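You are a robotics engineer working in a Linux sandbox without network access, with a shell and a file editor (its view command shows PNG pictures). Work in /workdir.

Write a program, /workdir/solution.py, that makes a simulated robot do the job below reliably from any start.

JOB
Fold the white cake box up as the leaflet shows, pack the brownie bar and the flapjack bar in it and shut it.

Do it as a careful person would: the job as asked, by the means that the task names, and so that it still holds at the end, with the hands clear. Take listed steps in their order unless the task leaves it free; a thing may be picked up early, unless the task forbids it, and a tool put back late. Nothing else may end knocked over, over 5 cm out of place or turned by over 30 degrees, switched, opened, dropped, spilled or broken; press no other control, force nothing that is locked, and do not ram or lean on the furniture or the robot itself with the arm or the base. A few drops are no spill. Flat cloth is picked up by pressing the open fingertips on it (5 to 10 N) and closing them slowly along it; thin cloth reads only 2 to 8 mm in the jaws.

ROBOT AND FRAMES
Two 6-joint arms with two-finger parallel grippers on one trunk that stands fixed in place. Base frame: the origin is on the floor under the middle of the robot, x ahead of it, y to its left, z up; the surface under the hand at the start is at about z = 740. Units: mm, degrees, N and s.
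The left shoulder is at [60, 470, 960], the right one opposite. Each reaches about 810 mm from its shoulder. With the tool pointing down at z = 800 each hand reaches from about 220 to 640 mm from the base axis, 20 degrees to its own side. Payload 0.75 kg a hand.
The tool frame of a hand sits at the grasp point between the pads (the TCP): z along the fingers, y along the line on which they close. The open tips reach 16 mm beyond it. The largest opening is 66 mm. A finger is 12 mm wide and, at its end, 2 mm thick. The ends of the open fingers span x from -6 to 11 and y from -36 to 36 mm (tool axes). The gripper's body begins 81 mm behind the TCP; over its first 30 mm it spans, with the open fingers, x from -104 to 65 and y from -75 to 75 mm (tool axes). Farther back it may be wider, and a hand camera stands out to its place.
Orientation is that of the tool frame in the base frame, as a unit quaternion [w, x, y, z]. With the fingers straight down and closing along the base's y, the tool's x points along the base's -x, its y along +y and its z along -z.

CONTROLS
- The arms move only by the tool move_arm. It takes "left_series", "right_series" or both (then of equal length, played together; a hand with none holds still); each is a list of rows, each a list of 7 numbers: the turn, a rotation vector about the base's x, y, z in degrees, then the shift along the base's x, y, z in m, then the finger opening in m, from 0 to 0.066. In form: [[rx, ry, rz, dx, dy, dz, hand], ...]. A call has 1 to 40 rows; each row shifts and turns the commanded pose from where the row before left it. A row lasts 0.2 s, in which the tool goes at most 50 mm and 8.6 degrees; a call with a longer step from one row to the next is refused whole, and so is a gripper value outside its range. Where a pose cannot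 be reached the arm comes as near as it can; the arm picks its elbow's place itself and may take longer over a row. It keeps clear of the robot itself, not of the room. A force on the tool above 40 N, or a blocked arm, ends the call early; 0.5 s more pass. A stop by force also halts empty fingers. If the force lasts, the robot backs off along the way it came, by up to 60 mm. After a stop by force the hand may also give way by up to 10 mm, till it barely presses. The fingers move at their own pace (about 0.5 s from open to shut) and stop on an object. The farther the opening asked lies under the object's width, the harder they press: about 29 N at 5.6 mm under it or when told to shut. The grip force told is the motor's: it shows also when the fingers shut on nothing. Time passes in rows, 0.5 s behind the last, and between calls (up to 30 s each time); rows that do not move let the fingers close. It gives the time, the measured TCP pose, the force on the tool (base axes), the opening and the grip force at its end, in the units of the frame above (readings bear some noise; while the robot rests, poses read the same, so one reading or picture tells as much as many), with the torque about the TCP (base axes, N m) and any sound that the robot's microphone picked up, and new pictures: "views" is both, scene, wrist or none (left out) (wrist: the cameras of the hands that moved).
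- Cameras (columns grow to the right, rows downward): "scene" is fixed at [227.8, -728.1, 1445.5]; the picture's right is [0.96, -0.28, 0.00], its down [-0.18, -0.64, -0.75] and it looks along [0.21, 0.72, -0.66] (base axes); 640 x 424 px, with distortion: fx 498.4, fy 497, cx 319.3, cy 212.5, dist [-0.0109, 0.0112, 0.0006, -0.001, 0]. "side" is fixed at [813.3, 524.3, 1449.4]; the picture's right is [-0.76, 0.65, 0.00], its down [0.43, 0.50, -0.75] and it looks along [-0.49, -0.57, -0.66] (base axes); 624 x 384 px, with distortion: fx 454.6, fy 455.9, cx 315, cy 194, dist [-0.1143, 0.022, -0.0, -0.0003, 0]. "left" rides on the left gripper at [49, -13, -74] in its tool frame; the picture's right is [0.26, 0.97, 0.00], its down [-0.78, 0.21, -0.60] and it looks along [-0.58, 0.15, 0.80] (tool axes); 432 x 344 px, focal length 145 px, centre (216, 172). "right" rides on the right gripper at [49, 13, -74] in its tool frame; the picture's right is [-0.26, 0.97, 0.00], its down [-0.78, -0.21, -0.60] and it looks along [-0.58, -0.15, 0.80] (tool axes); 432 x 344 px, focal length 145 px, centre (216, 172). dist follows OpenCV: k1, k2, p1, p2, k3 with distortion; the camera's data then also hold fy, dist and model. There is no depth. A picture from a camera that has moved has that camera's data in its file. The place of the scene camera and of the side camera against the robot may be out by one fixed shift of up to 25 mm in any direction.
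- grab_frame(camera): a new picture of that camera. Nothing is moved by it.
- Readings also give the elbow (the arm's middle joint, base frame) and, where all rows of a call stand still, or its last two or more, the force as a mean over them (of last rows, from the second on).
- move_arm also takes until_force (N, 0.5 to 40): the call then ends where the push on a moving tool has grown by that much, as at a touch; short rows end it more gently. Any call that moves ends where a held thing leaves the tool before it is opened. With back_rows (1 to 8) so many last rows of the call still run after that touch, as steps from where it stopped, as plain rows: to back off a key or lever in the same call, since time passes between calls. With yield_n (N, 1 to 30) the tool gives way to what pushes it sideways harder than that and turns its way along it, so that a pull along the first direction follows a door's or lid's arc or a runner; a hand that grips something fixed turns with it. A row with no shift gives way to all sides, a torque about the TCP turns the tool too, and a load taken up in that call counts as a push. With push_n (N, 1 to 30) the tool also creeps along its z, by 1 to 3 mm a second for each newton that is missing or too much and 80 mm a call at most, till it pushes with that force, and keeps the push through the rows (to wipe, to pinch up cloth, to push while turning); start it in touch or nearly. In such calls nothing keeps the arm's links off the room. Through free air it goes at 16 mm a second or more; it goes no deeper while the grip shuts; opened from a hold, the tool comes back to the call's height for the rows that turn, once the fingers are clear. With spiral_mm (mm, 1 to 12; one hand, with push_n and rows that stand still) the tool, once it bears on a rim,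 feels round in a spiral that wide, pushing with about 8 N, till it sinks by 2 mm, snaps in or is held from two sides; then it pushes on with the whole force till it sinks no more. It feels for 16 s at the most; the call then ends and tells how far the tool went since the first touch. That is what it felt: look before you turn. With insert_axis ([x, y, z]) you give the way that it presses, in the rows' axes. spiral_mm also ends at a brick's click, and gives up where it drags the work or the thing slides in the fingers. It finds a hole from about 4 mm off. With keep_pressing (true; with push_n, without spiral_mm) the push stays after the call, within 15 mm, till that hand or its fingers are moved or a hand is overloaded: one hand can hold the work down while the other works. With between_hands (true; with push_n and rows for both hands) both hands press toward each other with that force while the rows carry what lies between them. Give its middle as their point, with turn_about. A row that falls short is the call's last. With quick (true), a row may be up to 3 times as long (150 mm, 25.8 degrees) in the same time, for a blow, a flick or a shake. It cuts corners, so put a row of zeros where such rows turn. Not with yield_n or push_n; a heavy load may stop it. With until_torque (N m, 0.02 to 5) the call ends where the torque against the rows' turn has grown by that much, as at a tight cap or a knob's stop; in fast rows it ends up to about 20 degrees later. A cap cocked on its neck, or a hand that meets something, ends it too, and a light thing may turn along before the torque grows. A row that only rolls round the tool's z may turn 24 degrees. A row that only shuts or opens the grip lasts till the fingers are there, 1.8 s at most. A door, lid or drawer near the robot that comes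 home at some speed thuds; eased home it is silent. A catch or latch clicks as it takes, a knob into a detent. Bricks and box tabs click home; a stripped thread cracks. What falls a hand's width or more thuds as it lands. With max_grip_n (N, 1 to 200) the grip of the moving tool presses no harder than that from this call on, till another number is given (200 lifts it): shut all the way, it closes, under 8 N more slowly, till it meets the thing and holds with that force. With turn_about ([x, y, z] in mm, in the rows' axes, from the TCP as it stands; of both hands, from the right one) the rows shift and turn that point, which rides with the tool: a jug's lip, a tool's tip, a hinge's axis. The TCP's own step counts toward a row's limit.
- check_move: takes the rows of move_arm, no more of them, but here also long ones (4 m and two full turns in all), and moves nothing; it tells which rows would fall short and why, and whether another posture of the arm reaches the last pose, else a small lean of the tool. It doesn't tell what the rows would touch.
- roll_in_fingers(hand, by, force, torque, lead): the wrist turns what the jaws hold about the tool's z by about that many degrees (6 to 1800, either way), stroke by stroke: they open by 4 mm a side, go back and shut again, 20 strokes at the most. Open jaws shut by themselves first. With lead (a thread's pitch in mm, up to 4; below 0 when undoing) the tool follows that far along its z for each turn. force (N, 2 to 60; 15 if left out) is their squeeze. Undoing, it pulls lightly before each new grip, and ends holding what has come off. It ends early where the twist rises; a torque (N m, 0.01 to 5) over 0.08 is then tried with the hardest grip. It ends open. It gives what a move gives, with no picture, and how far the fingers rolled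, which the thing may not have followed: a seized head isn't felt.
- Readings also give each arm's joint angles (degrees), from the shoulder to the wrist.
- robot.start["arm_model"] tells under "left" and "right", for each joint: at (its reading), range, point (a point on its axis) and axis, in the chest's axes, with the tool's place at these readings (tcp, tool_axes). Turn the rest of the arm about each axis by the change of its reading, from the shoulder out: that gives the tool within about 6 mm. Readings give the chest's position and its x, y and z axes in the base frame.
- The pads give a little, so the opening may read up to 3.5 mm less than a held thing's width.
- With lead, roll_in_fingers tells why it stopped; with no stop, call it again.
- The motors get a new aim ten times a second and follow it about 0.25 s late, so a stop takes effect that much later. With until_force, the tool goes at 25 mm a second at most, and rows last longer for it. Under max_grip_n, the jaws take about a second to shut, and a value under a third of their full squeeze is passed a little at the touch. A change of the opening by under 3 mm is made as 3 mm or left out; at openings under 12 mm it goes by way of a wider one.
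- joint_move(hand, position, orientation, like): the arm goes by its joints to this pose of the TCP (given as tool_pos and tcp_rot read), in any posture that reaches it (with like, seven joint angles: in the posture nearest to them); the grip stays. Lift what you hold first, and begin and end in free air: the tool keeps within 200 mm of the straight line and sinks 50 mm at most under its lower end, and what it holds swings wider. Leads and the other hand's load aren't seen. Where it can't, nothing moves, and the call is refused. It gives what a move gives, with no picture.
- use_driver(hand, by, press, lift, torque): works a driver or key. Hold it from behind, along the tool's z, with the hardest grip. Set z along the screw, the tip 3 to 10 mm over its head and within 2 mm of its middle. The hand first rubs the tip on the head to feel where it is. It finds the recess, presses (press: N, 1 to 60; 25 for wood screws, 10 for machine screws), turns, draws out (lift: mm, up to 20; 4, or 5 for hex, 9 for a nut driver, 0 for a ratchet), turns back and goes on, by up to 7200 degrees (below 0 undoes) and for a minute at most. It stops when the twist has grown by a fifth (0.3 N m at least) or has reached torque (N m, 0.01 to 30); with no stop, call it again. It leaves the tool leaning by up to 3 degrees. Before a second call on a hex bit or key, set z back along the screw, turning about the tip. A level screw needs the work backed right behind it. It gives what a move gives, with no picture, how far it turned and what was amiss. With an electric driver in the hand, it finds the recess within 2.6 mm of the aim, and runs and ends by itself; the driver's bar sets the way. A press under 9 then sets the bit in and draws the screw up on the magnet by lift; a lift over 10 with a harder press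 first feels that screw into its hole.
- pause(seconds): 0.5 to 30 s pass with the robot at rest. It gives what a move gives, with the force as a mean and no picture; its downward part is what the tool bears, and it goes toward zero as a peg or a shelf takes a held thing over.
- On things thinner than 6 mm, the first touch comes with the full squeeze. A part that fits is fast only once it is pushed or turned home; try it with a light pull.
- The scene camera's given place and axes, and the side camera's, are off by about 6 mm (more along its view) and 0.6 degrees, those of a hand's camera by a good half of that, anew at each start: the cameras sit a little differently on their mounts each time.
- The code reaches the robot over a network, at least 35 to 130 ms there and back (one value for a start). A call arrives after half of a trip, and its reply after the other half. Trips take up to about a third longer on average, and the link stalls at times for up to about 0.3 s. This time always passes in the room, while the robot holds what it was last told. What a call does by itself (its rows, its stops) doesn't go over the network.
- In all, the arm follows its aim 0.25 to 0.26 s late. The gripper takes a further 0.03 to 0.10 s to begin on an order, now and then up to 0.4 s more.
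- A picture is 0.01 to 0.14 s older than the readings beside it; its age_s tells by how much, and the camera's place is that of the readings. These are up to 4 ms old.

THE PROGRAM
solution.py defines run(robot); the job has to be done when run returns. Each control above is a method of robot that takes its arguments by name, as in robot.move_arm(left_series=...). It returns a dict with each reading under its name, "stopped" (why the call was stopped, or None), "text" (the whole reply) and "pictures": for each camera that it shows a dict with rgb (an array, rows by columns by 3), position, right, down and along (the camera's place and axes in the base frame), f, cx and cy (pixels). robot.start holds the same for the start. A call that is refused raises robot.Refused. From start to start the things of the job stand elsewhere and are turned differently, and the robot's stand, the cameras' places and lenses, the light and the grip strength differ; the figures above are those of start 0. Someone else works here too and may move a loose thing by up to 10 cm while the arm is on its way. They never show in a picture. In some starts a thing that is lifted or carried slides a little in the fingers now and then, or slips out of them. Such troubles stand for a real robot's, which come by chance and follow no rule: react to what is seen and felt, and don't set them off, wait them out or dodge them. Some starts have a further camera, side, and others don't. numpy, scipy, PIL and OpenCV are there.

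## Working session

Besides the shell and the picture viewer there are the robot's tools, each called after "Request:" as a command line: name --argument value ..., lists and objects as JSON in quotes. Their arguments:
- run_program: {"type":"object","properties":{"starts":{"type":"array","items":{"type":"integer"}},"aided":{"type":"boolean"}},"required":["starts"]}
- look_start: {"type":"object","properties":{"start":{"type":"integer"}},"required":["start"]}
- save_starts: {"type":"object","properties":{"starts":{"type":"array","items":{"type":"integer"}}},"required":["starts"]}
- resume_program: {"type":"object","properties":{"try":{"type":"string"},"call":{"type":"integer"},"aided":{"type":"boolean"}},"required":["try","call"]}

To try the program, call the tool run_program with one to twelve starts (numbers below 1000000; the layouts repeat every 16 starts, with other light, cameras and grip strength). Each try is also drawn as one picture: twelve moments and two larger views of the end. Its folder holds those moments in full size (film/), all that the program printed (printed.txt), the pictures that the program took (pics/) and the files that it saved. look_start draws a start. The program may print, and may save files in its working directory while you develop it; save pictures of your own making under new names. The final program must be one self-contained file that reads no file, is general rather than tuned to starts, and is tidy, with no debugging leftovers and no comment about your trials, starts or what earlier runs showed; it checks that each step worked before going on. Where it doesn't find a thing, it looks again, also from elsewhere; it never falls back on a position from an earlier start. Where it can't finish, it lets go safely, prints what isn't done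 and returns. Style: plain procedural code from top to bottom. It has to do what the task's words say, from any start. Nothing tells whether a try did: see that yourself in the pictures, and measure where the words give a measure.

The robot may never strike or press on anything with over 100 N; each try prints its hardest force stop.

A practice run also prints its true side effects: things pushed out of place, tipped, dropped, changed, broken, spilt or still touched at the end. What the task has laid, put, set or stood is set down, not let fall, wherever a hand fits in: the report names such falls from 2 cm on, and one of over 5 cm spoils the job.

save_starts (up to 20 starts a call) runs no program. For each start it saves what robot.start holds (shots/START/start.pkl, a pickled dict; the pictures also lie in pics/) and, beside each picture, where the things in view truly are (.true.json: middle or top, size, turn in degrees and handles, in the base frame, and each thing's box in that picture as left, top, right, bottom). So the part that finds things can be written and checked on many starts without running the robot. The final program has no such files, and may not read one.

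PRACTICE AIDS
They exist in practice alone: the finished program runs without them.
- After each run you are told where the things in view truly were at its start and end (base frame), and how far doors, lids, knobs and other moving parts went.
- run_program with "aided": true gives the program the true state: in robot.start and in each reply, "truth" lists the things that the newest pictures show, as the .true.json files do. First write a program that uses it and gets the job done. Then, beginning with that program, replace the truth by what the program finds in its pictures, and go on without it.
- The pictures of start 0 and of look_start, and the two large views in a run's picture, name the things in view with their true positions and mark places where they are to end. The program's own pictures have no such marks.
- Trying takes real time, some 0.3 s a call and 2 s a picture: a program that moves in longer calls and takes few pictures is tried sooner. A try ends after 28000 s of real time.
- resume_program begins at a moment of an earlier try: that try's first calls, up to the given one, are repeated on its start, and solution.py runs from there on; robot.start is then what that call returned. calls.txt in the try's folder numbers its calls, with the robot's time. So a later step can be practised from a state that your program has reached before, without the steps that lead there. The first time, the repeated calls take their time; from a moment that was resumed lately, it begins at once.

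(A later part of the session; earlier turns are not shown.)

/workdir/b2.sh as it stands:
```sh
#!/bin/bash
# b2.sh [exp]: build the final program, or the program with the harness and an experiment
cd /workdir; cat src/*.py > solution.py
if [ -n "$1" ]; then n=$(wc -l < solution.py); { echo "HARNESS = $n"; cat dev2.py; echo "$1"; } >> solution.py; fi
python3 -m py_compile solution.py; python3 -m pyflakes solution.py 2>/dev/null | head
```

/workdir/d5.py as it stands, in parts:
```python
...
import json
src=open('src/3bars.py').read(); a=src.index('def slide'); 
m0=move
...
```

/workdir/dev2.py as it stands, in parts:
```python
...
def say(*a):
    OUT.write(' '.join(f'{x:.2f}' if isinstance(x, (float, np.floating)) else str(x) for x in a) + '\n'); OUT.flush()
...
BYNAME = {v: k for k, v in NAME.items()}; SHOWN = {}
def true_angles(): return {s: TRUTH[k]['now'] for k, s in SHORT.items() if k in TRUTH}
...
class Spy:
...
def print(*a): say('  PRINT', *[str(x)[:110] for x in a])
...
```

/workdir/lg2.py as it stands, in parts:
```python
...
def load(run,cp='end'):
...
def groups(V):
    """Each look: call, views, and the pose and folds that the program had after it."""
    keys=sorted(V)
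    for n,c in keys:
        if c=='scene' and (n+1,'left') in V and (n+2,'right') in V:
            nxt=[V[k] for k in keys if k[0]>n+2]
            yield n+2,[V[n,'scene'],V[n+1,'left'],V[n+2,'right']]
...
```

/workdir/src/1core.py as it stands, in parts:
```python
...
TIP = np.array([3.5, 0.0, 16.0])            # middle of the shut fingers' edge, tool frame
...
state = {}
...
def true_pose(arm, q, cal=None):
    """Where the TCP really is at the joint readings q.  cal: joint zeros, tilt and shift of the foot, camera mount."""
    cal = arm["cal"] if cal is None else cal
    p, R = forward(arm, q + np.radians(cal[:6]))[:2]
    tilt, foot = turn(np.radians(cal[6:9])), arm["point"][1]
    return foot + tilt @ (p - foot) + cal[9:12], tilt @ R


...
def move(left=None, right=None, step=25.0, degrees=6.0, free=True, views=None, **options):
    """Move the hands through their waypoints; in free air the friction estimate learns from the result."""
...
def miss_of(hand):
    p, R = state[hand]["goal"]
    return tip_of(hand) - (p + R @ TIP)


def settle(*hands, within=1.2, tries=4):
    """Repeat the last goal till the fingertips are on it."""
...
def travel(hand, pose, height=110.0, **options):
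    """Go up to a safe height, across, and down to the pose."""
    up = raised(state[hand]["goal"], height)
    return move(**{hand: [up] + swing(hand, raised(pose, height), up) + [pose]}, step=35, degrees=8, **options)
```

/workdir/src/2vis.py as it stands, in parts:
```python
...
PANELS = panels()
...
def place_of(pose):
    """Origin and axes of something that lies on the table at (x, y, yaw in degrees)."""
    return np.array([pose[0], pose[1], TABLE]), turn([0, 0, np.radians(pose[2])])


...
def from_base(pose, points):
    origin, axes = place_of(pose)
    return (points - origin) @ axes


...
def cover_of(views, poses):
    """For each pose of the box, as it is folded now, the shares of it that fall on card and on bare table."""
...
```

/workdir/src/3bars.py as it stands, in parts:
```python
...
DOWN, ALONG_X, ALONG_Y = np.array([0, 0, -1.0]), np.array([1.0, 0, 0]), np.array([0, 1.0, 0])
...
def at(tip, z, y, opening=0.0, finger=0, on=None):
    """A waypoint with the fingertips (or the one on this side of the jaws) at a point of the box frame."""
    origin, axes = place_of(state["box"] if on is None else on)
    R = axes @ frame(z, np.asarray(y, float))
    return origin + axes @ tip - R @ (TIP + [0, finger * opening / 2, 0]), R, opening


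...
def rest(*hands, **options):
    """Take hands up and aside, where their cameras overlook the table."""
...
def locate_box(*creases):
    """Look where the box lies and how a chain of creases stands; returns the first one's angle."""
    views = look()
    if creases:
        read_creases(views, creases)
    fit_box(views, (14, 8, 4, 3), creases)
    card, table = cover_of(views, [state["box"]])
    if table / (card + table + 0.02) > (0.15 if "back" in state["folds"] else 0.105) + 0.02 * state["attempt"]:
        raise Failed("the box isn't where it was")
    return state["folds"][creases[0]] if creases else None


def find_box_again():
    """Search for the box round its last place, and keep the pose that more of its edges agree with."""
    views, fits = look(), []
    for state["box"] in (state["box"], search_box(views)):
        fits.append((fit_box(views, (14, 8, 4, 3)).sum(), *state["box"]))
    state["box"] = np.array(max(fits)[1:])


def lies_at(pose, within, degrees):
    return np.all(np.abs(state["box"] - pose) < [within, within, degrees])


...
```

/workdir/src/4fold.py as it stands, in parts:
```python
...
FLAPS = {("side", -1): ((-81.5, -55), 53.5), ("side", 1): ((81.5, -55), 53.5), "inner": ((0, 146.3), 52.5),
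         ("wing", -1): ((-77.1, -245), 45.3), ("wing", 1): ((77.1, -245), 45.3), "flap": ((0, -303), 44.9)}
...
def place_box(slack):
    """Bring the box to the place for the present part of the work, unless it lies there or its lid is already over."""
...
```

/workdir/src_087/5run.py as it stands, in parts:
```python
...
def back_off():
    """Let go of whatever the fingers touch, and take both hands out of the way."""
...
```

View /workdir/v/a.png

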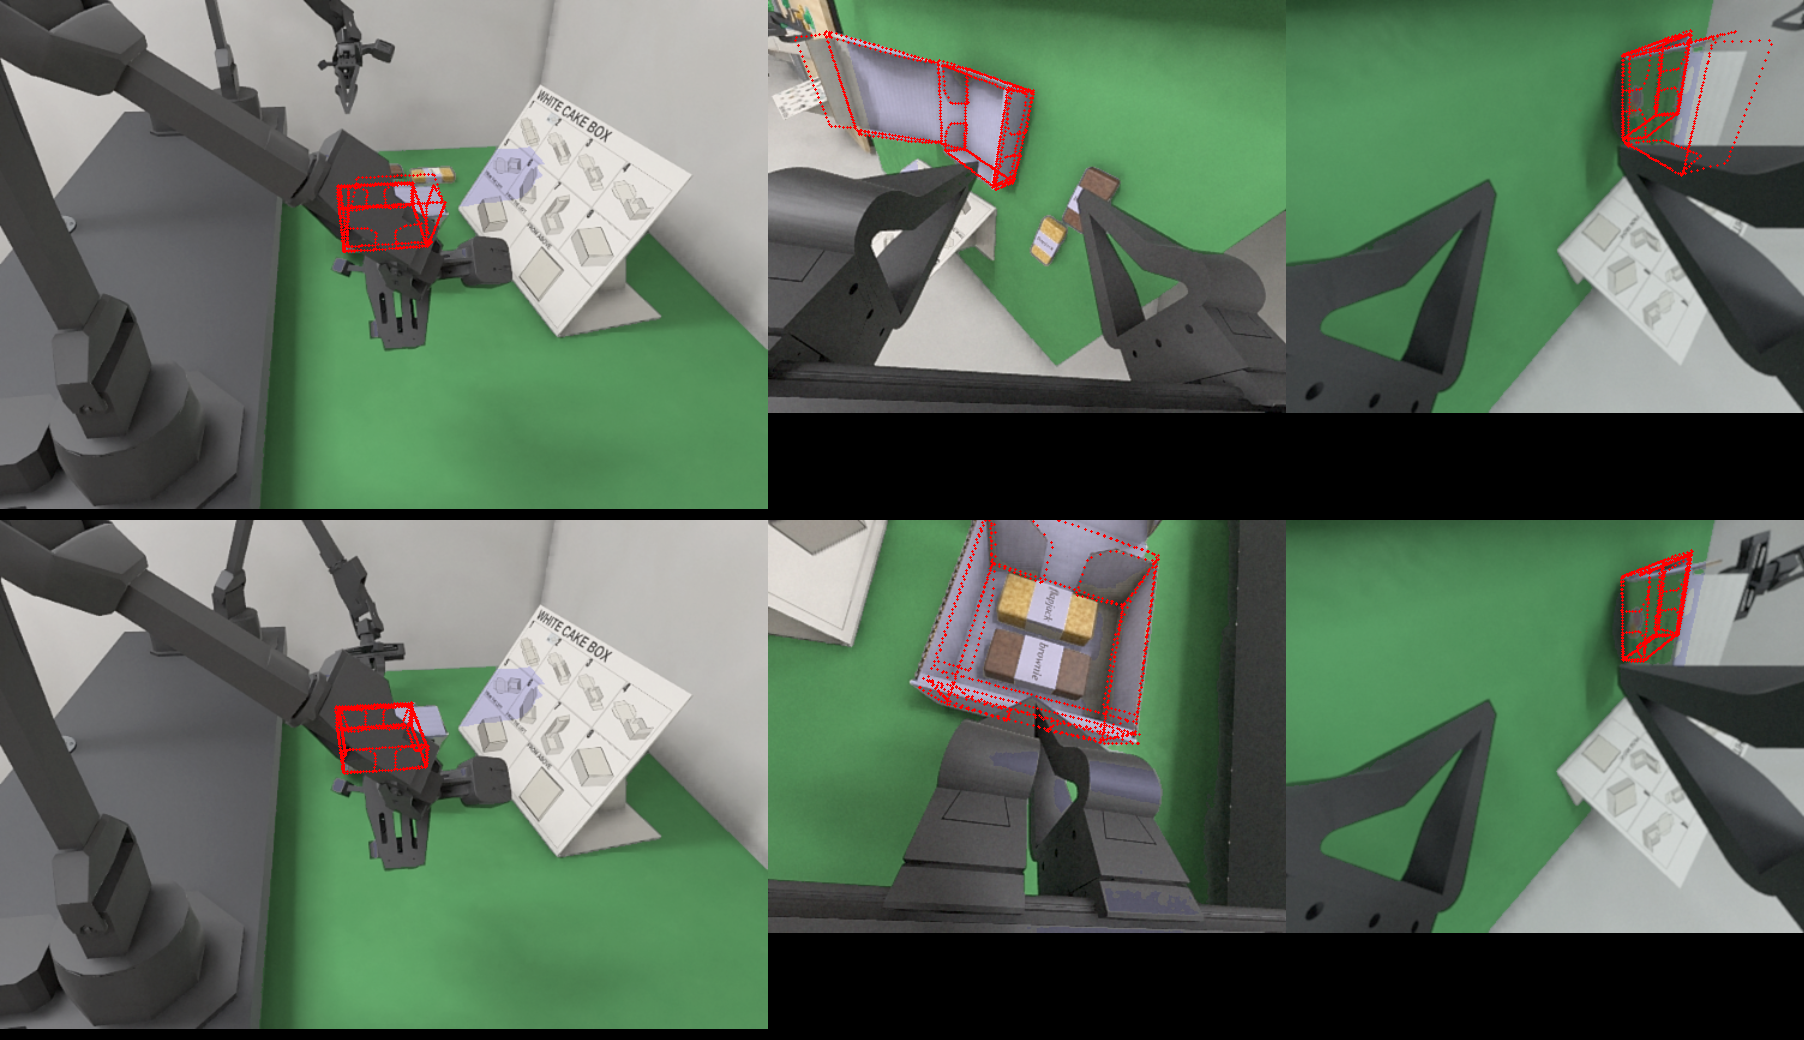

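```bash
cd /workdir; cat > t28.py <<'EOF'
exec(open('lg2.py').read())
import os
for run in sys.argv[1:]:
    V=load(run); out=[]
    for n,vs in groups(V):
        nxt=[V[k] for k in sorted(V) if k[0]>n]
        if not nxt or 'back' not in vs[0]['folds']: continue
        state['folds']=dict(vs[0]['folds']); state['box']=vs[0]['est'].copy()
        if vs[0]['folds']['back']<28 and nxt[0]['folds']['back']<28: continue
        if 'is_shut' in vs[0]['where'] or 'stand_lid' in vs[0]['where']: state['folds']=dict(nxt[0]['folds'])
        cs=[cover_of([v],[state['box']]) for v in vs]
        print(run[4:],n,vs[0]['where'].split('>')[0][:10],' | '.join(f'{c[0][0]:.2f} {c[1][0]:.2f}' for c in cs))
        if n==592: cv2.imwrite('v/a.png',cv2.resize(vs[2]['rgb'][:170,230:].astype('u1')[...,::-1],None,fx=4,fy=4))
EOF
python3 t28.py 097_start117 088_start99 088_start98 097_start112 | awk 'NR<=4 || !/start117/ || /shut/' | head -50
```

```text
start117 496 stand_lid: 0.18 0.02 | 0.94 0.00 | 0.30 0.39
start117 505 find_box_a 0.17 0.00 | 0.85 0.01 | 0.32 0.37
start117 509 stand_lid: 0.20 0.00 | 0.83 0.01 | 0.34 0.34
start117 518 find_box_a 0.19 0.01 | 0.87 0.00 | 0.32 0.40
start117 711 shut:1442 0.18 0.01 | 0.82 0.00 | 0.33 0.37
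start117 724 shut:1442 0.18 0.01 | 0.82 0.01 | 0.31 0.39
start117 737 shut:1442 0.18 0.00 | 0.82 0.01 | 0.31 0.40
start117 750 shut:1442 0.16 0.01 | 0.81 0.01 | 0.33 0.34
start117 763 shut:1442 0.19 0.01 | 0.78 0.01 | 0.31 0.38
start117 767 shut:1443 0.19 0.01 | 0.40 0.01 | 0.31 0.39
start117 780 shut:1442 0.15 0.01 | 0.80 0.01 | 0.31 0.39
start117 784 shut:1443 0.17 0.01 | 0.38 0.01 | 0.30 0.39
start117 797 shut:1442 0.17 0.01 | 0.82 0.01 | 0.33 0.37
start117 801 shut:1443 0.19 0.01 | 0.37 0.02 | 0.32 0.39
start117 814 shut:1442 0.16 0.01 | 0.82 0.01 | 0.29 0.37
start117 818 shut:1443 0.15 0.01 | 0.37 0.01 | 0.32 0.34
start117 831 shut:1442 0.18 0.01 | 0.82 0.01 | 0.30 0.35
start117 835 shut:1443 0.18 0.01 | 0.38 0.02 | 0.31 0.36
start117 869 shut:1447 0.20 0.02 | 0.90 0.04 | 0.82 0.04
start99 544 stand_lid: 0.39 0.07 | 0.92 0.00 | 0.39 0.13
start99 549 pack:1363 0.41 0.07 | 0.92 0.00 | 0.34 0.15
start99 558 find_box_a 0.42 0.07 | 0.94 0.00 | 0.38 0.13
start99 562 pack:1363 0.42 0.07 | 0.94 0.00 | 0.38 0.07
start99 583 pack:1363 0.40 0.07 | 0.93 0.01 | 0.38 0.09
start99 600 shut:1421 0.40 0.03 | 0.85 0.00 | 0.40 0.07
start99 604 shut:1422 0.42 0.02 | 0.42 0.00 | 0.39 0.05
start99 636 shut:1426 0.69 0.00 | 0.95 0.00 | 0.88 0.02
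start98 531 stand_lid: 0.36 0.02 | 0.91 0.00 | 0.53 0.02
start98 536 pack:1363 0.34 0.03 | 0.92 0.00 | 0.52 0.02
start98 555 pack:1363 0.33 0.03 | 0.91 0.00 | 0.50 0.03
start98 576 shut:1421 0.33 0.03 | 0.84 0.00 | 0.55 0.03
start98 580 shut:1422 0.33 0.03 | 0.45 0.00 | 0.51 0.05
start98 610 shut:1426 0.46 0.00 | 0.93 0.01 | 0.88 0.02
start112 512 stand_lid: 0.54 0.00 | 0.92 0.00 | 0.55 0.02
start112 517 pack:1384 0.55 0.00 | 0.93 0.00 | 0.58 0.01
start112 533 pack:1384 0.54 0.00 | 0.94 0.00 | 0.60 0.01
start112 550 shut:1442 0.52 0.00 | 0.88 0.00 | 0.59 0.01
start112 554 shut:1443 0.54 0.00 | 0.48 0.00 | 0.56 0.01
start112 587 shut:1447 0.76 0.00 | 0.95 0.00 | 0.92 0.01
```

View /workdir/v/a.png

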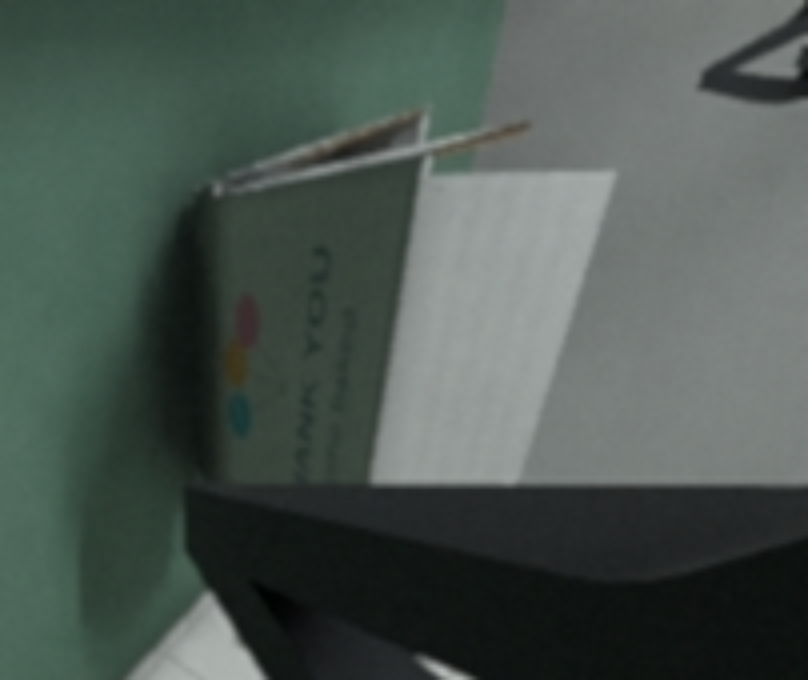

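```bash
cd /workdir; cat > t29.py <<'EOF'
exec(open('lg2.py').read())
import os
for run in sys.argv[1:]:
    V=load(run); res={}
    for n,vs in groups(V):
        nxt=[V[k] for k in sorted(V) if k[0]>n]
        if not nxt or 'find_box' in vs[0]['where']: continue
        state['folds']=dict(vs[0]['folds']); state['box']=nxt[0]['est'].copy() if 'shift_box' not in vs[0]['where'] and 'slide' not in vs[0]['where'] else vs[0]['est'].copy()
        if 'back' not in vs[0]['folds']: continue
        if 'is_shut' in vs[0]['where'] or 'fold_flap' in vs[0]['where'] or ('stand_lid' in vs[0]['where'] and 'take_front' not in vs[0]['where']): state['folds']=dict(nxt[0]['folds'])
        if 'is_shut' in vs[0]['where'] and 'shut:' in nxt[0]['where'] and nxt[0]['folds']['back']>80 and vs[0]['folds']['back']<80: continue
        w=vs[0]['where'].split('>')[-3].split(':')[0]
        for key,use,off in (('all',vs,0),('two',vs[:2],0),('two40',vs[:2],40)):
            sh=[]
            for d in ([(0,0,0)] if not off else [(off,0,0),(-off,0,0),(0,off,0),(0,-off,0)]):
                c,t=cover_of(use,[state['box']+d]); sh.append((t/(c+t+.02))[0])
            res.setdefault(key,[]).append((round(float(np.median(sh)),2),w))
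    print(run,'all',max(res['all']),'two',max(res['two']),'moved40 median',np.median([a for a,_ in res['two40']]))
EOF
python3 t29.py $(cd runs; ls -d 088_* 097_* 095_start10[4-9]) 2>&1 | tail -24
```

```text
088_start100 all (0.02, 'stand_lid') two (0.02, 'fold_flap') moved40 median 0.25
088_start101 all (0.07, 'lead_lid') two (0.03, 'fold_flap') moved40 median 0.23
088_start102 all (0.06, 'lead_lid') two (0.01, 'is_shut') moved40 median 0.23
088_start103 all (0.05, 'pack') two (0.02, 'stand_lid') moved40 median 0.23
088_start96 all (0.04, 'lead_lid') two (0.02, 'pack') moved40 median 0.25
088_start97 all (0.07, 'pack') two (0.02, 'pack') moved40 median 0.27
088_start98 all (0.16, 'take_front') two (0.04, 'lead_lid') moved40 median 0.22
088_start99 all (0.16, 'take_front') two (0.06, 'pack') moved40 median 0.31
095_start104 all (0.06, 'lead_lid') two (0.05, 'lead_lid') moved40 median 0.24
095_start105 all (0.01, 'stand_lid') two (0.01, 'is_shut') moved40 median 0.31
095_start106 all (0.04, 'stand_lid') two (0.02, 'take_front') moved40 median 0.27
095_start107 all (0.04, 'take_front') two (0.01, 'take_front') moved40 median 0.25
095_start108 all (0.1, 'lead_lid') two (0.08, 'fold_flap') moved40 median 0.31
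095_start109 all (0.06, 'lead_lid') two (0.01, 'is_shut') moved40 median 0.26
097_start111 all (0.04, 'pack') two (0.02, 'fold_flap') moved40 median 0.28
097_start112 all (0.05, 'take_front') two (0.01, 'take_front') moved40 median 0.26
097_start113 all (0.07, 'lead_lid') two (0.01, 'is_shut') moved40 median 0.32
097_start114 all (0.05, 'lead_lid') two (0.04, 'lead_lid') moved40 median 0.22
097_start115 all (0.02, 'take_front') two (0.02, 'take_front') moved40 median 0.31
097_start116 all (0.03, 'lead_lid') two (0.01, 'is_shut') moved40 median 0.27
097_start117 all (0.32, 'lead_lid') two (0.1, 'pack') moved40 median 0.32
097_start118 all (0.06, 'lead_lid') two (0.02, 'is_shut') moved40 median 0.2
```

```bash
cd /workdir; python3 - <<'EOF'
p='src/3bars.py'; s=open(p).read()
s=s.replace('''    card, table = cover_of(views, [state["box"]])
    if table / (card + table + 0.02) > (0.15 if "back" in state["folds"] else 0.105) + 0.02 * state["attempt"]:''','''    # The right camera sees a raised lid from below, where it takes on the table's colour.
    card, table = cover_of(views[:2] if "back" in state["folds"] else views, [state["box"]])
    if table / (card + table + 0.02) > 0.11 + 0.02 * state["attempt"]:''')
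open(p,'w').write(s)
EOF
for s in 112 116 115; do sed -n '/STEP 18/,/STEP 19/p' runs/097_start$s/out.txt | grep -E 'RW|STEP' | cut -c1-130; python3 -c "
import pickle; print(pickle.load(open('runs/097_start$s/cp_21.pkl','rb'))[1]['levels'])"; done
```

```text
STEP 18 move_on LID ok call 319 t=650 cpu=1 peak 20 l move_on:1310>place_box:1300>shift_box:1274>take_front:1265 | 
  #333 located [389.1 100.8  -0.4] dbox [4.9 0.2 0.4] bare 0.000 RW 0/0 | 
  RETRY lift_flap RW 1
  #347 located [389.2 102.   -0.5] dbox [3.8 0.  0.5] bare 0.000 RW 1/0 | 
  RETRY lift_flap RW 2
  #362 located [388.7 103.4  -0.6] dbox [4.3 0.6 0.6] bare 0.000 RW 3/3 | RW=3
  RETRY lift_flap RW 3
STEP 19 lift_flap RW ok call 374 t=730 cpu=2 peak 33 r lift_flap:1050 | RW=16
{('wing', -1): np.float64(3.8)}
STEP 18 move_on LID ok call 353 t=713 cpu=1 peak 18 l move_on:1310>place_box:1300>shift_box:1274>take_front:1265 | 
  #367 located [390.9  99.7   0.3] dbox [ 5.1 -2.7 -0.3] bare 0.004 RW 0/0 | 
  RETRY lift_flap RW 1
  #381 located [389.9 101.1   0.3] dbox [ 5.1 -3.1 -0.3] bare 0.004 RW -1/0 | 
  RETRY lift_flap RW 2
  #395 located [390.2 102.3   0.3] dbox [ 4.8 -2.3 -0.3] bare 0.004 RW -0/0 | 
  RETRY lift_flap RW 3
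  #409 located [389.5 103.6   0.5] dbox [ 5.5 -2.6 -0.5] bare 0.003 RW 6/6 | RW=6
  RETRY lift_flap RW 4
STEP 19 lift_flap RW ok call 421 t=805 cpu=3 peak 38 r lift_flap:1050 | RW=21
{('wing', -1): np.float64(3.3), ('wing', 1): np.float64(3.5999999999999996)}
STEP 18 move_on LID ok call 349 t=693 cpu=1 peak 21 l move_on:1310>place_box:1300>shift_box:1274>take_front:1266>settle:292 | 
  #367 located [386.1 100.8  -0.5] dbox [ 4.9 -1.8 -0.5] bare 0.007 RW -0/0 | 
  RETRY lift_flap RW 1
  RETRY lift_flap RW 2
  #393 located [387.8 101.9  -0.3] dbox [ 5.2 -1.9  0.3] bare 0.004 | RW=16
STEP 19 lift_flap RW ok call 400 t=770 cpu=2 peak 33 r lift_flap:1041 | RW=25
{('wing', -1): np.float64(3.5999999999999996)}
```

```bash
cd /workdir; ./b2.sh "$(cat exp_lift3.py)
def st(p0, p1, p2): return [p0, (SLOW[:-1], p1), ([7, 10.7], p2), ([14.3], p2), ([18], p2)]
def run(robot): experiment(robot, ('097_start116', 18), [('wing', -1)], [st(22, 20, 22)], [2.9, 3.6, 3.1, 2.5, 3.3])"
```

```text
(no output)
```

Request:
resume_program --try "097_start116" --call 353 --aided true

```text
start 116: the program ran to its end; ended at 806 s after 84 calls; force stops 0; side effects: none; picture: runs/098_start116/film.png
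truly, at the start (base frame, mm): white cake box middle [449.0, -41.0, 741.0], turned 150.0 degrees; brownie bar middle [270.0, 239.0, 749.0], turned -120.0 degrees; white cake box inside top [448.0, -42.0, 743.0], turned 150.0 degrees; flapjack bar middle [476.0, 199.0, 749.0], turned 111.0 degrees; white cake box right back ear middle [300.0, -84.0, 741.0], turned to 0.0 degrees (shut 90.0, open 0.0); white cake box back wall middle [393.0, -139.0, 741.0], turned to -0.0 degrees (shut 90.0, open 0.0); white cake box right side middle [356.0, 13.0, 741.0], turned to -0.0 degrees (shut 90.0, open 0.0); white cake box right lid wing middle [253.0, -187.0, 741.0], turned to 0.0 degrees (shut 90.0, open 0.0); white cake box lid middle [339.0, -233.0, 741.0], turned to 0.0 degrees (shut 90.0, open 0.0); white cake box left back ear middle [487.0, -192.0, 741.0], turned to 0.0 degrees (shut 90.0, open 0.0); white cake box right front ear middle [412.0, 111.0, 741.0], turned to -0.0 degrees (shut 90.0, open 0.0); white cake box left side middle [543.0, -95.0, 741.0], turned to -0.0 degrees (shut 90.0, open 0.0); white cake box left lid wing middle [422.0, -284.0, 741.0], turned to 0.0 degrees (shut 90.0, open 0.0); white cake box front wall middle [506.0, 58.0, 741.0], turned to -0.0 degrees (shut 90.0, open 0.0); white cake box lid flap middle [288.0, -322.0, 741.0], turned to 0.0 degrees (shut 90.0, open 0.0); white cake box inner wall middle [535.0, 109.0, 741.0], turned to -0.0 degrees (shut 90.0, open 0.0)
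truly, at the end (base frame, mm): white cake box middle [396.0, 98.0, 742.0], turned -180.0 degrees; brownie bar middle [448.0, 342.0, 749.0], turned -54.0 degrees; white cake box inside top [396.0, 96.0, 743.0], turned -180.0 degrees; flapjack bar middle [553.0, 354.0, 749.0], turned 120.0 degrees; white cake box right lid wing middle [299.0, -127.0, 744.0], turned to 8.3 degrees (shut 90.0, open 0.0); white cake box lid middle [396.0, -123.0, 741.0], turned to 0.0 degrees (shut 90.0, open 0.0); white cake box lid flap middle [397.0, -227.0, 742.0], turned to 0.1 degrees (shut 90.0, open 0.0); white cake box right back ear middle [344.0, 13.0, 768.0], turned to 86.7 degrees (shut 90.0, open 0.0); white cake box back wall middle [396.0, -15.0, 742.0], turned to -0.0 degrees (shut 90.0, open 0.0); white cake box left lid wing middle [494.0, -127.0, 742.0], turned to 0.1 degrees (shut 90.0, open 0.0); white cake box wall top middle [396.0, 182.0, 794.0], turned to 91.5 degrees (shut 90.0, open 0.0); white cake box left back ear middle [449.0, 17.0, 768.0], turned to 93.9 degrees (shut 90.0, open 0.0); white cake box front wall middle [396.0, 185.0, 768.0], turned to 89.5 degrees (shut 90.0, open 0.0); white cake box inner wall middle [396.0, 178.0, 768.0], turned to 87.7 degrees (shut 90.0, open 0.0); white cake box right side middle [315.0, 98.0, 768.0], turned to 90.1 degrees (shut 90.0, open 0.0); white cake box left front ear middle [448.0, 182.0, 768.0], turned to 89.6 degrees (shut 90.0, open 0.0)
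truly, parts that move: white cake box right back ear turns from 90 (shut) to 0 (open) degrees: 0 at the start, -64.5 to 157.5 on the way, 86.7 at the end; white cake box back wall turns from 90 (shut) to 0 (open) degrees: -0 at the start, -0.6 to 0.2 on the way, -0 at the end; white cake box right side turns from 90 (shut) to 0 (open) degrees: -0 at the start, -0 to 156.6 on the way, 90.1 at the end; white cake box right lid wing turns from 90 (shut) to 0 (open) degrees: 0 at the start, 0 to 27 on the way, 8.3 at the end; white cake box lid turns from 90 (shut) to 0 (open) degrees: 0 at the start, -0.1 to 0.2 on the way, 0 at the end; white cake box left back ear turns from 90 (shut) to 0 (open) degrees: 0 at the start, -59.2 to 159.4 on the way, 93.9 at the end; white cake box right front ear turns from 90 (shut) to 0 (open) degrees: -0 at the start, -64.5 to 149.8 on the way, 89.6 at the end; white cake box left side turns from 90 (shut) to 0 (open) degrees: -0 at the start, -0 to 155.2 on the way, 89.7 at the end
```

```bash
cd /workdir; grep TRIAL runs/098_*/out.txt | cut -c1-260
```

```text
TRIAL RW 0 2.90 -- [in -6,2.6 w11 g0 F-1,26] [in -5,2.6 w5 g7 F4,24] 6:[in -5,2.8 w5 g6 F6,21] 11:[in -5,2.9 w5 g6 F7,24] 14:[in -3,3.0 w-7 g1 F-5,22] 18:[in -3,3.2 w-7 g1 F2,19] 0
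TRIAL RW 0 3.60 OK [in -6,3.3 w10 g0 F-3,27] [in -1,2.8 w6 g9 F9,30] 6:[in -1,2.5 w2 g7 F8,22] 11:[in -1,2.8 w1 g6 F9,24] 14:[in -1,3.0 w1 g5 F9,24] 18:[in -1,3.1 w1 g9 F10,24] 3
TRIAL RW 0 3.10 OK [in -6,2.7 w11 g0 F-5,30] [in -5,2.6 w10 g6 F7,26] 6:[in -5,2.8 w5 g6 F7,22] 11:[in -5,2.9 w5 g10 F7,23] 14:[in -5,2.8 w5 g9 F7,23] 18:[in -5,3.1 w4 g8 F7,24] 5
TRIAL RW 0 2.50 OK [in -7,2.5 w11 g0 F-3,26] [in -6,2.6 w6 g8 F3,22] 6:[in -6,2.9 w5 g7 F4,20] 11:[in -6,2.9 w5 g6 F5,21] 14:[in -6,3.0 w5 g9 F6,22] 18:[in -6,3.2 w4 g8 F5,22] 7
TRIAL RW 0 3.30 OK [in -6,3.0 w10 g0 F-2,28] [in -3,2.8 w7 g8 F9,26] 6:[in -2,2.7 w4 g8 F8,25] 11:[in -2,3.0 w4 g6 F8,25] 14:[in -2,2.8 w3 g6 F10,27] 18:[in -2,3.0 w3 g9 F9,25] 8
```

```bash
cd /workdir; cat > exp_lift4.py <<'EOF'
def trial(name, v):
    (hinge, length), outward, shift = FLAPS[name], PANELS[name][1], np.zeros(3)
    hand = "left" if name == "inner" else "right"
    pin, first, dig, light, hard = v
    y, wide = ALONG_Y if outward[1] else -ALONG_X, min(66, length + pin + 5)
    firm = 32 if outward[0] > 0 else 22
    def fingers(tipped, height, opening, press=0.0, width=None):
        z = DOWN + np.tan(np.radians(tipped)) * outward
        p, R, _ = at([*hinge, height] - pin * outward, z, y, width or opening, -np.sign(outward @ y))
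        return p + shift, R, opening, press * DOWN
    def pinch(tipped, press):
        return fingers(tipped, 2, length - 12, press, length + pin * np.cos(np.radians(tipped)))
    def tips():
        p, R = true_pose(state[hand], state[hand]['q']); w = state[hand]['width']
        e = [from_base(state['box'], p + R @ (TIP + [0, s * w / 2, 0])) - [*hinge, 0] for s in (-1, 1)]
        e.sort(key=lambda v: v @ outward)
        return f"[{e[0] @ outward:.0f} w{w - length:.0f} t{np.degrees(np.arcsin((e[1][2] - e[0][2]) / w)):.1f}]"
    move(**{hand: fingers(-first, 25, wide)}, max_grip_n=200)
    locate_box()
    move(**{hand: fingers(-first, 14, wide)})
    for _ in range(4):
        settle(hand)
        move(**{hand: [fingers(-first, 2, wide), fingers(-first, 2, wide, 20)]}, step=4, free=False)
        off = (miss_of(hand) + shift) * [1, 1, 0]
        if abs(off @ place_of(state["box"])[1] @ outward) < 2:
            break
        shift -= 0.8 * off
        move(**{hand: [fingers(-first, 3, wide), fingers(-first, 14, wide)]}, step=4, free=False)
    log = tips()
    move(**{hand: [pinch(-first, firm)] * 5}, free=False, max_grip_n=light or hard)
    log += tips()
    if dig:
        move(**{hand: [pinch(a, 22) for a in (*np.linspace(-first, -dig, 4), -dig)]}, free=False)
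        log += tips()
        arc = np.linspace(-dig, 0, 8)
    else:
        arc = np.linspace(-first, 0, 9)
    cycles = 0
    for i in range(4):
        way = [pinch(a, 20) for a in (*arc, 1, 2.5)] + [pinch(a, firm) for a in (4, 7.7, 11.4)] if i == 0 else [pinch(a, firm) for a in (8, 5, 8, 11.4)]
        g = move(**{hand: way}, free=False, max_grip_n=hard)[hand + "_grip_force"]
        if i == 0: log += tips()
        if g < 3 or state[hand]['width'] < length - 2: break
        cycles += 1
    move(**{hand: [fingers(11, 3, wide, 4), fingers(11, 10, wide)]}, step=8, free=False, max_grip_n=200)
    return cycles, log
def experiment(robot, cp, names, variants, repeats):
    robot = Spy(robot); KEEP[0] = False
    NCALL[0], d = pickle.load(open('/workdir/runs/%s/cp_%s.pkl' % cp, 'rb')); state.update({'levels': {}, **d}); state['robot'] = robot; state['attempt'] = 0
    for name in names:
        hand = 'left' if name == 'inner' else 'right'
        def ready():
            place_box(12)
            (hinge, length), outward = FLAPS[name], PANELS[name][1]
            travel(hand, at([*hinge, 40] + 22 * outward, DOWN, ALONG_Y if outward[1] else -ALONG_X, 60), 70)
        if hand == 'right': rest('left')
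        ready()
        for _ in range(repeats):
            for v in variants:
                state['firmness'] = 1.0
                try:
                    if not lies_at(state[state['part']], 25, 8): ready()
                    ok, log = trial(name, v); say('TRIAL', BYNAME[name], v, ok, log, f"{true_angles().get(BYNAME[name], -99):.1f}")
                except Failed as e:
                    say('TRIAL', BYNAME[name], v, 'STOP'); back_off(); find_box_again(); ready()
EOF
./b2.sh "$(cat exp_lift4.py)
def run(robot): experiment(robot, ('097_start116', 18), [('wing', -1)], [(6, 2.9, 0, 0, 9), (6, 2.2, 3.8, 0, 9), (6, 2.2, 3.8, 4, 9), (6, 2.2, 4.5, 4, 9), (6, 2.9, 0, 0, 13), (11, 2.0, 3.8, 0, 9), (11, 2.0, 4.5, 4, 12), (11, 3.3, 0, 0, 9)], 4)"
```

```text
(no output)
```

Request:
resume_program --try "097_start116" --call 353 --aided true

```text
start 116: the program ran to its end; ended at 1626 s after 617 calls; force stops 17, the hardest at 52 N; side effects: none; picture: runs/099_start116/film.png
truly, at the start (base frame, mm): white cake box middle [449.0, -41.0, 741.0], turned 150.0 degrees; brownie bar middle [270.0, 239.0, 749.0], turned -120.0 degrees; white cake box inside top [448.0, -42.0, 743.0], turned 150.0 degrees; flapjack bar middle [476.0, 199.0, 749.0], turned 111.0 degrees; white cake box right back ear middle [300.0, -84.0, 741.0], turned to 0.0 degrees (shut 90.0, open 0.0); white cake box back wall middle [393.0, -139.0, 741.0], turned to -0.0 degrees (shut 90.0, open 0.0); white cake box right side middle [356.0, 13.0, 741.0], turned to -0.0 degrees (shut 90.0, open 0.0); white cake box right lid wing middle [253.0, -187.0, 741.0], turned to 0.0 degrees (shut 90.0, open 0.0); white cake box lid middle [339.0, -233.0, 741.0], turned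 to 0.0 degrees (shut 90.0, open 0.0); white cake box left back ear middle [487.0, -192.0, 741.0], turned to 0.0 degrees (shut 90.0, open 0.0); white cake box right front ear middle [412.0, 111.0, 741.0], turned to -0.0 degrees (shut 90.0, open 0.0); white cake box left side middle [543.0, -95.0, 741.0], turned to -0.0 degrees (shut 90.0, open 0.0); white cake box left lid wing middle [422.0, -284.0, 741.0], turned to 0.0 degrees (shut 90.0, open 0.0); white cake box front wall middle [506.0, 58.0, 741.0], turned to -0.0 degrees (shut 90.0, open 0.0); white cake box lid flap middle [288.0, -322.0, 741.0], turned to 0.0 degrees (shut 90.0, open 0.0); white cake box inner wall middle [535.0, 109.0, 741.0], turned to -0.0 degrees (shut 90.0, open 0.0)
truly, at the end (base frame, mm): white cake box middle [396.0, 98.0, 742.0], turned 179.0 degrees; brownie bar middle [448.0, 342.0, 749.0], turned -54.0 degrees; white cake box inside top [396.0, 96.0, 743.0], turned 179.0 degrees; flapjack bar middle [553.0, 354.0, 749.0], turned 120.0 degrees; white cake box right lid wing middle [297.0, -126.0, 745.0], turned to 11.1 degrees (shut 90.0, open 0.0); white cake box lid middle [394.0, -123.0, 741.0], turned to 0.0 degrees (shut 90.0, open 0.0); white cake box lid flap middle [393.0, -227.0, 742.0], turned to 0.2 degrees (shut 90.0, open 0.0); white cake box right back ear middle [343.0, 13.0, 768.0], turned to 86.7 degrees (shut 90.0, open 0.0); white cake box back wall middle [395.0, -15.0, 742.0], turned to -0.0 degrees (shut 90.0, open 0.0); white cake box left lid wing middle [491.0, -128.0, 742.0], turned to 0.1 degrees (shut 90.0, open 0.0); white cake box wall top middle [397.0, 181.0, 795.0], turned to 88.5 degrees (shut 90.0, open 0.0); white cake box left back ear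 middle [448.0, 16.0, 768.0], turned to 93.6 degrees (shut 90.0, open 0.0); white cake box front wall middle [397.0, 185.0, 768.0], turned to 89.5 degrees (shut 90.0, open 0.0); white cake box inner wall middle [397.0, 177.0, 769.0], turned to 90.7 degrees (shut 90.0, open 0.0); white cake box right side middle [315.0, 99.0, 768.0], turned to 90.0 degrees (shut 90.0, open 0.0); white cake box left side middle [478.0, 97.0, 768.0], turned to 89.6 degrees (shut 90.0, open 0.0)
truly, parts that move: white cake box right back ear turns from 90 (shut) to 0 (open) degrees: 0 at the start, 0 to 86.7 on the way, 86.7 at the end; white cake box back wall turns from 90 (shut) to 0 (open) degrees: -0 at the start, -0.3 to -0 on the way, -0 at the end; white cake box right side turns from 90 (shut) to 0 (open) degrees: -0 at the start, -0 to 90.1 on the way, 90 at the end; white cake box right lid wing turns from 90 (shut) to 0 (open) degrees: 0 at the start, 0 to 27.3 on the way, 11.1 at the end; white cake box lid turns from 90 (shut) to 0 (open) degrees: 0 at the start, 0 to 0.2 on the way, 0 at the end; white cake box left back ear turns from 90 (shut) to 0 (open) degrees: 0 at the start, 0 to 93.9 on the way, 93.6 at the end; white cake box right front ear turns from 90 (shut) to 0 (open) degrees: -0 at the start, -0 to -0 on the way, -0 at the end; white cake box left side turns from 90 (shut) to 0 (open) degrees: -0 at the start, -0 to 89.7 on the way, 89.6 at the end
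```

```bash
cd /workdir; grep TRIAL runs/099_*/out.txt | cut -c10-160 | sort -s -t')' -k1,1
```

```text
(11, 2.0, 3.8, 0, 9) STOP
(11, 2.0, 3.8, 0, 9) STOP
(11, 2.0, 3.8, 0, 9) STOP
(11, 2.0, 3.8, 0, 9) STOP
(11, 2.0, 4.5, 4, 12) 0 [-11 w15 t-2.5][-10 w10 t-2.2][2 w-2 t-4.1][2 w-4 t11.7] 5.7
(11, 2.0, 4.5, 4, 12) STOP
(11, 2.0, 4.5, 4, 12) STOP
(11, 2.0, 4.5, 4, 12) STOP
(11, 3.3, 0, 0, 9) STOP
(11, 3.3, 0, 0, 9) 4 [-12 w16 t-3.4][-5 w8 t-3.0][-5 w4 t11.2] 7.6
(11, 3.3, 0, 0, 9) 4 [-12 w16 t-3.1][-7 w10 t-2.8][-7 w6 t11.8] 8.3
(11, 3.3, 0, 0, 9) STOP
(6, 2.2, 3.8, 0, 9) STOP
(6, 2.2, 3.8, 0, 9) STOP
(6, 2.2, 3.8, 0, 9) 0 [-5 w11 t-2.4][-5 w4 t-2.2][1 w-2 t-3.7][2 w-3 t11.8] 9.8
(6, 2.2, 3.8, 0, 9) STOP
(6, 2.2, 3.8, 4, 9) 4 [-7 w11 t-2.2][-7 w6 t-2.4][-1 w1 t-3.5][-1 w-1 t11.5] 3.0
(6, 2.2, 3.8, 4, 9) 4 [-6 w11 t-2.5][-6 w5 t-2.3][-2 w2 t-3.4][-2 w0 t11.3] 8.4
(6, 2.2, 3.8, 4, 9) STOP
(6, 2.2, 3.8, 4, 9) STOP
(6, 2.2, 4.5, 4, 9) 0 [-7 w11 t-2.4][-7 w6 t-2.1][3 w-3 t-3.9][3 w-4 t12.0] 4.2
(6, 2.2, 4.5, 4, 9) 0 [-7 w11 t-2.6][-7 w6 t-2.4][3 w-4 t-4.2][3 w-5 t11.6] 8.5
(6, 2.2, 4.5, 4, 9) 0 [-5 w10 t-2.1][-4 w3 t-2.0][3 w-4 t-4.1][2 w-4 t11.4] 9.9
(6, 2.2, 4.5, 4, 9) 0 [-7 w12 t-2.6][-7 w6 t-2.3][3 w-3 t-4.1][2 w-4 t11.8] 10.8
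(6, 2.9, 0, 0, 13) 4 [-6 w11 t-2.8][-4 w5 t-3.0][-4 w4 t11.4] 3.8
(6, 2.9, 0, 0, 13) STOP
(6, 2.9, 0, 0, 13) STOP
(6, 2.9, 0, 0, 13) STOP
(6, 2.9, 0, 0, 9) 4 [-6 w11 t-3.0][-4 w6 t-3.0][-4 w5 t10.9] 0.1
(6, 2.9, 0, 0, 9) 4 [-5 w12 t-2.9][-5 w5 t-2.9][-5 w4 t10.8] 7.3
(6, 2.9, 0, 0, 9) 4 [-6 w11 t-2.8][-5 w5 t-3.0][-5 w4 t10.7] 9.3
(6, 2.9, 0, 0, 9) 4 [-6 w11 t-2.8][-6 w4 t-3.0][-5 w3 t11.2] 10.4
```

```bash
cd /workdir; python3 - <<'EOF'
s=open('exp_lift4.py').read()
s=s.replace("pin, first, dig, light, hard = v","first, press, light, hard, slow = v; pin = 6")
s=s.replace("firm = 32 if outward[0] > 0 else 22","firm = press")
s=s.replace("fingers(-first, 2, wide, 20)","fingers(-first, 2, wide, min(20, press))")
a=s.index("    if dig:"); b=s.index("    move(**{hand: [fingers(11, 3")
s=s[:a]+'''    cycles = -1
    for i in range(6):
        if i == 0: way = [pinch(a, press - 2) for a in ((*np.linspace(-first, 0, 9), 1, 2.5) if slow else (-first + 1, 0, 2.5))]
        else: way = [pinch(a, firm) for a in (4, 7.7, 10.5)]
        g = move(**{hand: way}, free=False, max_grip_n=hard if i else light)[hand + "_grip_force"]
        if i < 2: log += tips() + f"F{np.linalg.norm(state['robot'].arm[hand + '_wrist_force']):.0f}"
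        if g < 3 or state[hand]['width'] < length - 2: break
        cycles += 1
'''+s[b:]
open('exp_lift5.py','w').write(s)
EOF
./b2.sh "$(cat exp_lift5.py)
def run(robot): experiment(robot, ('097_start116', 18), [('wing', -1)], [(l, *v) for l in (2.3, 2.9) for v in [(22, 9, 9, 1), (15, 9, 9, 1), (15, 9, 14, 1), (22, 9, 14, 1), (15, 6, 6, 1), (22, 9, 9, 0)]], 3)"
```

```text
(no output)
```

Request:
resume_program --try "097_start116" --call 353 --aided true

```text
start 116: the program ran to its end; ended at 1533 s after 598 calls; force stops 7, the hardest at 51 N; side effects: none; picture: runs/100_start116/film.png
truly, at the start (base frame, mm): white cake box middle [449.0, -41.0, 741.0], turned 150.0 degrees; brownie bar middle [270.0, 239.0, 749.0], turned -120.0 degrees; white cake box inside top [448.0, -42.0, 743.0], turned 150.0 degrees; flapjack bar middle [476.0, 199.0, 749.0], turned 111.0 degrees; white cake box right back ear middle [300.0, -84.0, 741.0], turned to 0.0 degrees (shut 90.0, open 0.0); white cake box back wall middle [393.0, -139.0, 741.0], turned to -0.0 degrees (shut 90.0, open 0.0); white cake box right side middle [356.0, 13.0, 741.0], turned to -0.0 degrees (shut 90.0, open 0.0); white cake box right lid wing middle [253.0, -187.0, 741.0], turned to 0.0 degrees (shut 90.0, open 0.0); white cake box lid middle [339.0, -233.0, 741.0], turned to 0.0 degrees (shut 90.0, open 0.0); white cake box left back ear middle [487.0, -192.0, 741.0], turned to 0.0 degrees (shut 90.0, open 0.0); white cake box right front ear middle [412.0, 111.0, 741.0], turned to -0.0 degrees (shut 90.0, open 0.0); white cake box left side middle [543.0, -95.0, 741.0], turned to -0.0 degrees (shut 90.0, open 0.0); white cake box left lid wing middle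 [422.0, -284.0, 741.0], turned to 0.0 degrees (shut 90.0, open 0.0); white cake box front wall middle [506.0, 58.0, 741.0], turned to -0.0 degrees (shut 90.0, open 0.0); white cake box lid flap middle [288.0, -322.0, 741.0], turned to 0.0 degrees (shut 90.0, open 0.0); white cake box inner wall middle [535.0, 109.0, 741.0], turned to -0.0 degrees (shut 90.0, open 0.0)
truly, at the end (base frame, mm): white cake box middle [406.0, 105.0, 742.0], turned -179.0 degrees; brownie bar middle [448.0, 342.0, 749.0], turned -54.0 degrees; white cake box inside top [406.0, 104.0, 743.0], turned -179.0 degrees; flapjack bar middle [553.0, 354.0, 749.0], turned 120.0 degrees; white cake box right lid wing middle [311.0, -120.0, 745.0], turned to 10.4 degrees (shut 90.0, open 0.0); white cake box lid middle [408.0, -116.0, 741.0], turned to 0.0 degrees (shut 90.0, open 0.0); white cake box lid flap middle [409.0, -219.0, 742.0], turned to 0.2 degrees (shut 90.0, open 0.0); white cake box right back ear middle [354.0, 20.0, 768.0], turned to 86.7 degrees (shut 90.0, open 0.0); white cake box back wall middle [407.0, -8.0, 742.0], turned to -0.0 degrees (shut 90.0, open 0.0); white cake box left lid wing middle [506.0, -118.0, 742.0], turned to 0.1 degrees (shut 90.0, open 0.0); white cake box wall top middle [405.0, 189.0, 795.0], turned to 89.8 degrees (shut 90.0, open 0.0); white cake box left back ear middle [459.0, 25.0, 768.0], turned to 93.7 degrees (shut 90.0, open 0.0); white cake box front wall middle [405.0, 192.0, 768.0], turned to 89.5 degrees (shut 90.0, open 0.0); white cake box inner wall middle [405.0, 185.0, 768.0], turned to 89.5 degrees (shut 90.0, open 0.0); white cake box right side middle [324.0, 104.0, 768.0], turned to 90.0 degrees (shut 90.0, open 0.0); white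 cake box left side middle [487.0, 106.0, 768.0], turned to 89.6 degrees (shut 90.0, open 0.0)
truly, parts that move: white cake box right back ear turns from 90 (shut) to 0 (open) degrees: 0 at the start, 0 to 86.7 on the way, 86.7 at the end; white cake box back wall turns from 90 (shut) to 0 (open) degrees: -0 at the start, -0.3 to -0 on the way, -0 at the end; white cake box right side turns from 90 (shut) to 0 (open) degrees: -0 at the start, -0 to 90.1 on the way, 90 at the end; white cake box right lid wing turns from 90 (shut) to 0 (open) degrees: 0 at the start, 0 to 26.2 on the way, 10.4 at the end; white cake box lid turns from 90 (shut) to 0 (open) degrees: 0 at the start, 0 to 0.2 on the way, 0 at the end; white cake box left back ear turns from 90 (shut) to 0 (open) degrees: 0 at the start, 0 to 93.9 on the way, 93.7 at the end; white cake box right front ear turns from 90 (shut) to 0 (open) degrees: -0 at the start, -0 to -0 on the way, -0 at the end; white cake box left side turns from 90 (shut) to 0 (open) degrees: -0 at the start, -0 to 89.7 on the way, 89.6 at the end
```

```bash
cd /workdir; grep TRIAL runs/100_*/out.txt | cut -c10-160 | sort -s -t')' -k1,1
```

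```text
(2.3, 15, 6, 6, 1) 2 [-7 w11 t-2.6][-6 w6 t-2.6][-6 w6 t2.0]F19[-6 w5 t10.0]F21 0.2
(2.3, 15, 6, 6, 1) 5 [-5 w12 t-2.7][-5 w5 t-2.7][-5 w4 t2.1]F21[-5 w4 t10.1]F23 7.2
(2.3, 15, 6, 6, 1) 5 [-5 w11 t-2.0][-4 w3 t-2.2][-4 w3 t2.4]F22[-5 w2 t10.4]F24 9.7
(2.3, 15, 9, 14, 1) 2 [-6 w10 t-2.7][-6 w5 t-2.7][-5 w5 t2.0]F18[-6 w4 t10.1]F21 0.1
(2.3, 15, 9, 14, 1) 2 [-6 w11 t-2.4][-6 w6 t-2.2][-6 w5 t2.2]F20[-6 w4 t10.3]F21 6.5
(2.3, 15, 9, 14, 1) 1 [-4 w11 t-2.3][-4 w3 t-2.3][-4 w3 t2.3]F23[-2 w1 t10.7]F21 9.7
(2.3, 15, 9, 9, 1) 2 [-6 w11 t-2.6][-5 w4 t-2.7][-5 w4 t2.3]F20[-5 w4 t10.3]F23 0.2
(2.3, 15, 9, 9, 1) 5 [-6 w11 t-2.4][-6 w5 t-2.5][-6 w5 t2.4]F18[-6 w4 t10.2]F18 6.0
(2.3, 15, 9, 9, 1) 5 [-5 w11 t-1.9][-5 w4 t-2.3][-5 w3 t2.3]F20[-5 w3 t10.3]F20 9.6
(2.3, 22, 9, 14, 1) STOP
(2.3, 22, 9, 14, 1) STOP
(2.3, 22, 9, 14, 1) STOP
(2.3, 22, 9, 9, 0) STOP
(2.3, 22, 9, 9, 0) 5 [-7 w11 t-2.7][-7 w6 t-2.3][-7 w6 t2.1]F27[-7 w6 t10.0]F27 7.4
(2.3, 22, 9, 9, 0) 5 [-6 w11 t-2.5][-6 w4 t-2.7][-6 w4 t2.1]F25[-6 w3 t10.0]F28 9.7
(2.3, 22, 9, 9, 1) 0 [-7 w11 t-2.7][-7 w6 t-2.6][-7 w6 t1.7]F21[-4 w-6 t10.1]F21 0.1
(2.3, 22, 9, 9, 1) 5 [-6 w11 t-2.3][-6 w6 t-2.6][-6 w5 t2.1]F24[-6 w5 t10.1]F26 5.1
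(2.3, 22, 9, 9, 1) 5 [-6 w11 t-2.5][-6 w5 t-2.5][-6 w5 t2.2]F24[-6 w4 t10.1]F23 9.6
(2.9, 15, 6, 6, 1) 5 [-6 w12 t-2.9][-6 w6 t-2.9][-5 w5 t2.7]F21[-6 w5 t10.4]F22 2.1
(2.9, 15, 6, 6, 1) 5 [-6 w11 t-2.8][-5 w5 t-2.7][-5 w4 t2.7]F23[-5 w4 t10.4]F22 9.2
(2.9, 15, 6, 6, 1) 5 [-6 w11 t-2.9][-5 w5 t-3.3][-5 w5 t2.4]F21[-5 w4 t10.1]F24 10.5
(2.9, 15, 9, 14, 1) 2 [-6 w12 t-2.9][-6 w6 t-3.0][-6 w6 t2.2]F22[-5 w5 t10.4]F21 0.1
(2.9, 15, 9, 14, 1) 2 [-7 w10 t-3.0][-5 w6 t-2.9][-5 w6 t2.4]F25[-5 w5 t10.4]F25 8.4
(2.9, 15, 9, 14, 1) 2 [-6 w10 t-3.0][-5 w5 t-3.0][-5 w5 t2.1]F25[-5 w4 t10.4]F25 9.8
(2.9, 15, 9, 9, 1) 2 [-5 w11 t-2.8][-5 w5 t-2.8][-5 w4 t2.4]F22[-5 w4 t10.3]F21 0.2
(2.9, 15, 9, 9, 1) 5 [-5 w11 t-2.8][-5 w4 t-2.9][-5 w4 t2.3]F21[-5 w3 t10.3]F22 8.2
(2.9, 15, 9, 9, 1) 5 [-6 w11 t-2.8][-6 w6 t-3.0][-6 w5 t2.1]F21[-6 w4 t10.3]F23 9.7
(2.9, 22, 9, 14, 1) 5 [-7 w11 t-2.8][-6 w6 t-2.9][-6 w6 t2.2]F24[-6 w6 t10.3]F25 0.6
(2.9, 22, 9, 14, 1) STOP
(2.9, 22, 9, 14, 1) STOP
(2.9, 22, 9, 9, 0) 5 [-5 w11 t-2.9][-4 w5 t-3.0][-4 w4 t2.4]F26[-5 w4 t10.3]F27 3.7
(2.9, 22, 9, 9, 0) 5 [-6 w11 t-2.9][-4 w4 t-2.8][-4 w4 t2.3]F22[-5 w4 t10.7]F25 9.3
(2.9, 22, 9, 9, 0) 5 [-7 w11 t-3.0][-5 w5 t-3.0][-5 w5 t2.1]F22[-5 w4 t10.0]F25 10.3
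(2.9, 22, 9, 9, 1) STOP
(2.9, 22, 9, 9, 1) 5 [-6 w11 t-3.0][-5 w10 t-2.9][-4 w4 t2.1]F28[-5 w4 t9.9]F26 7.8
(2.9, 22, 9, 9, 1) 5 [-5 w11 t-2.8][-4 w4 t-3.0][-4 w3 t2.6]F25[-5 w3 t10.3]F26 9.6
```

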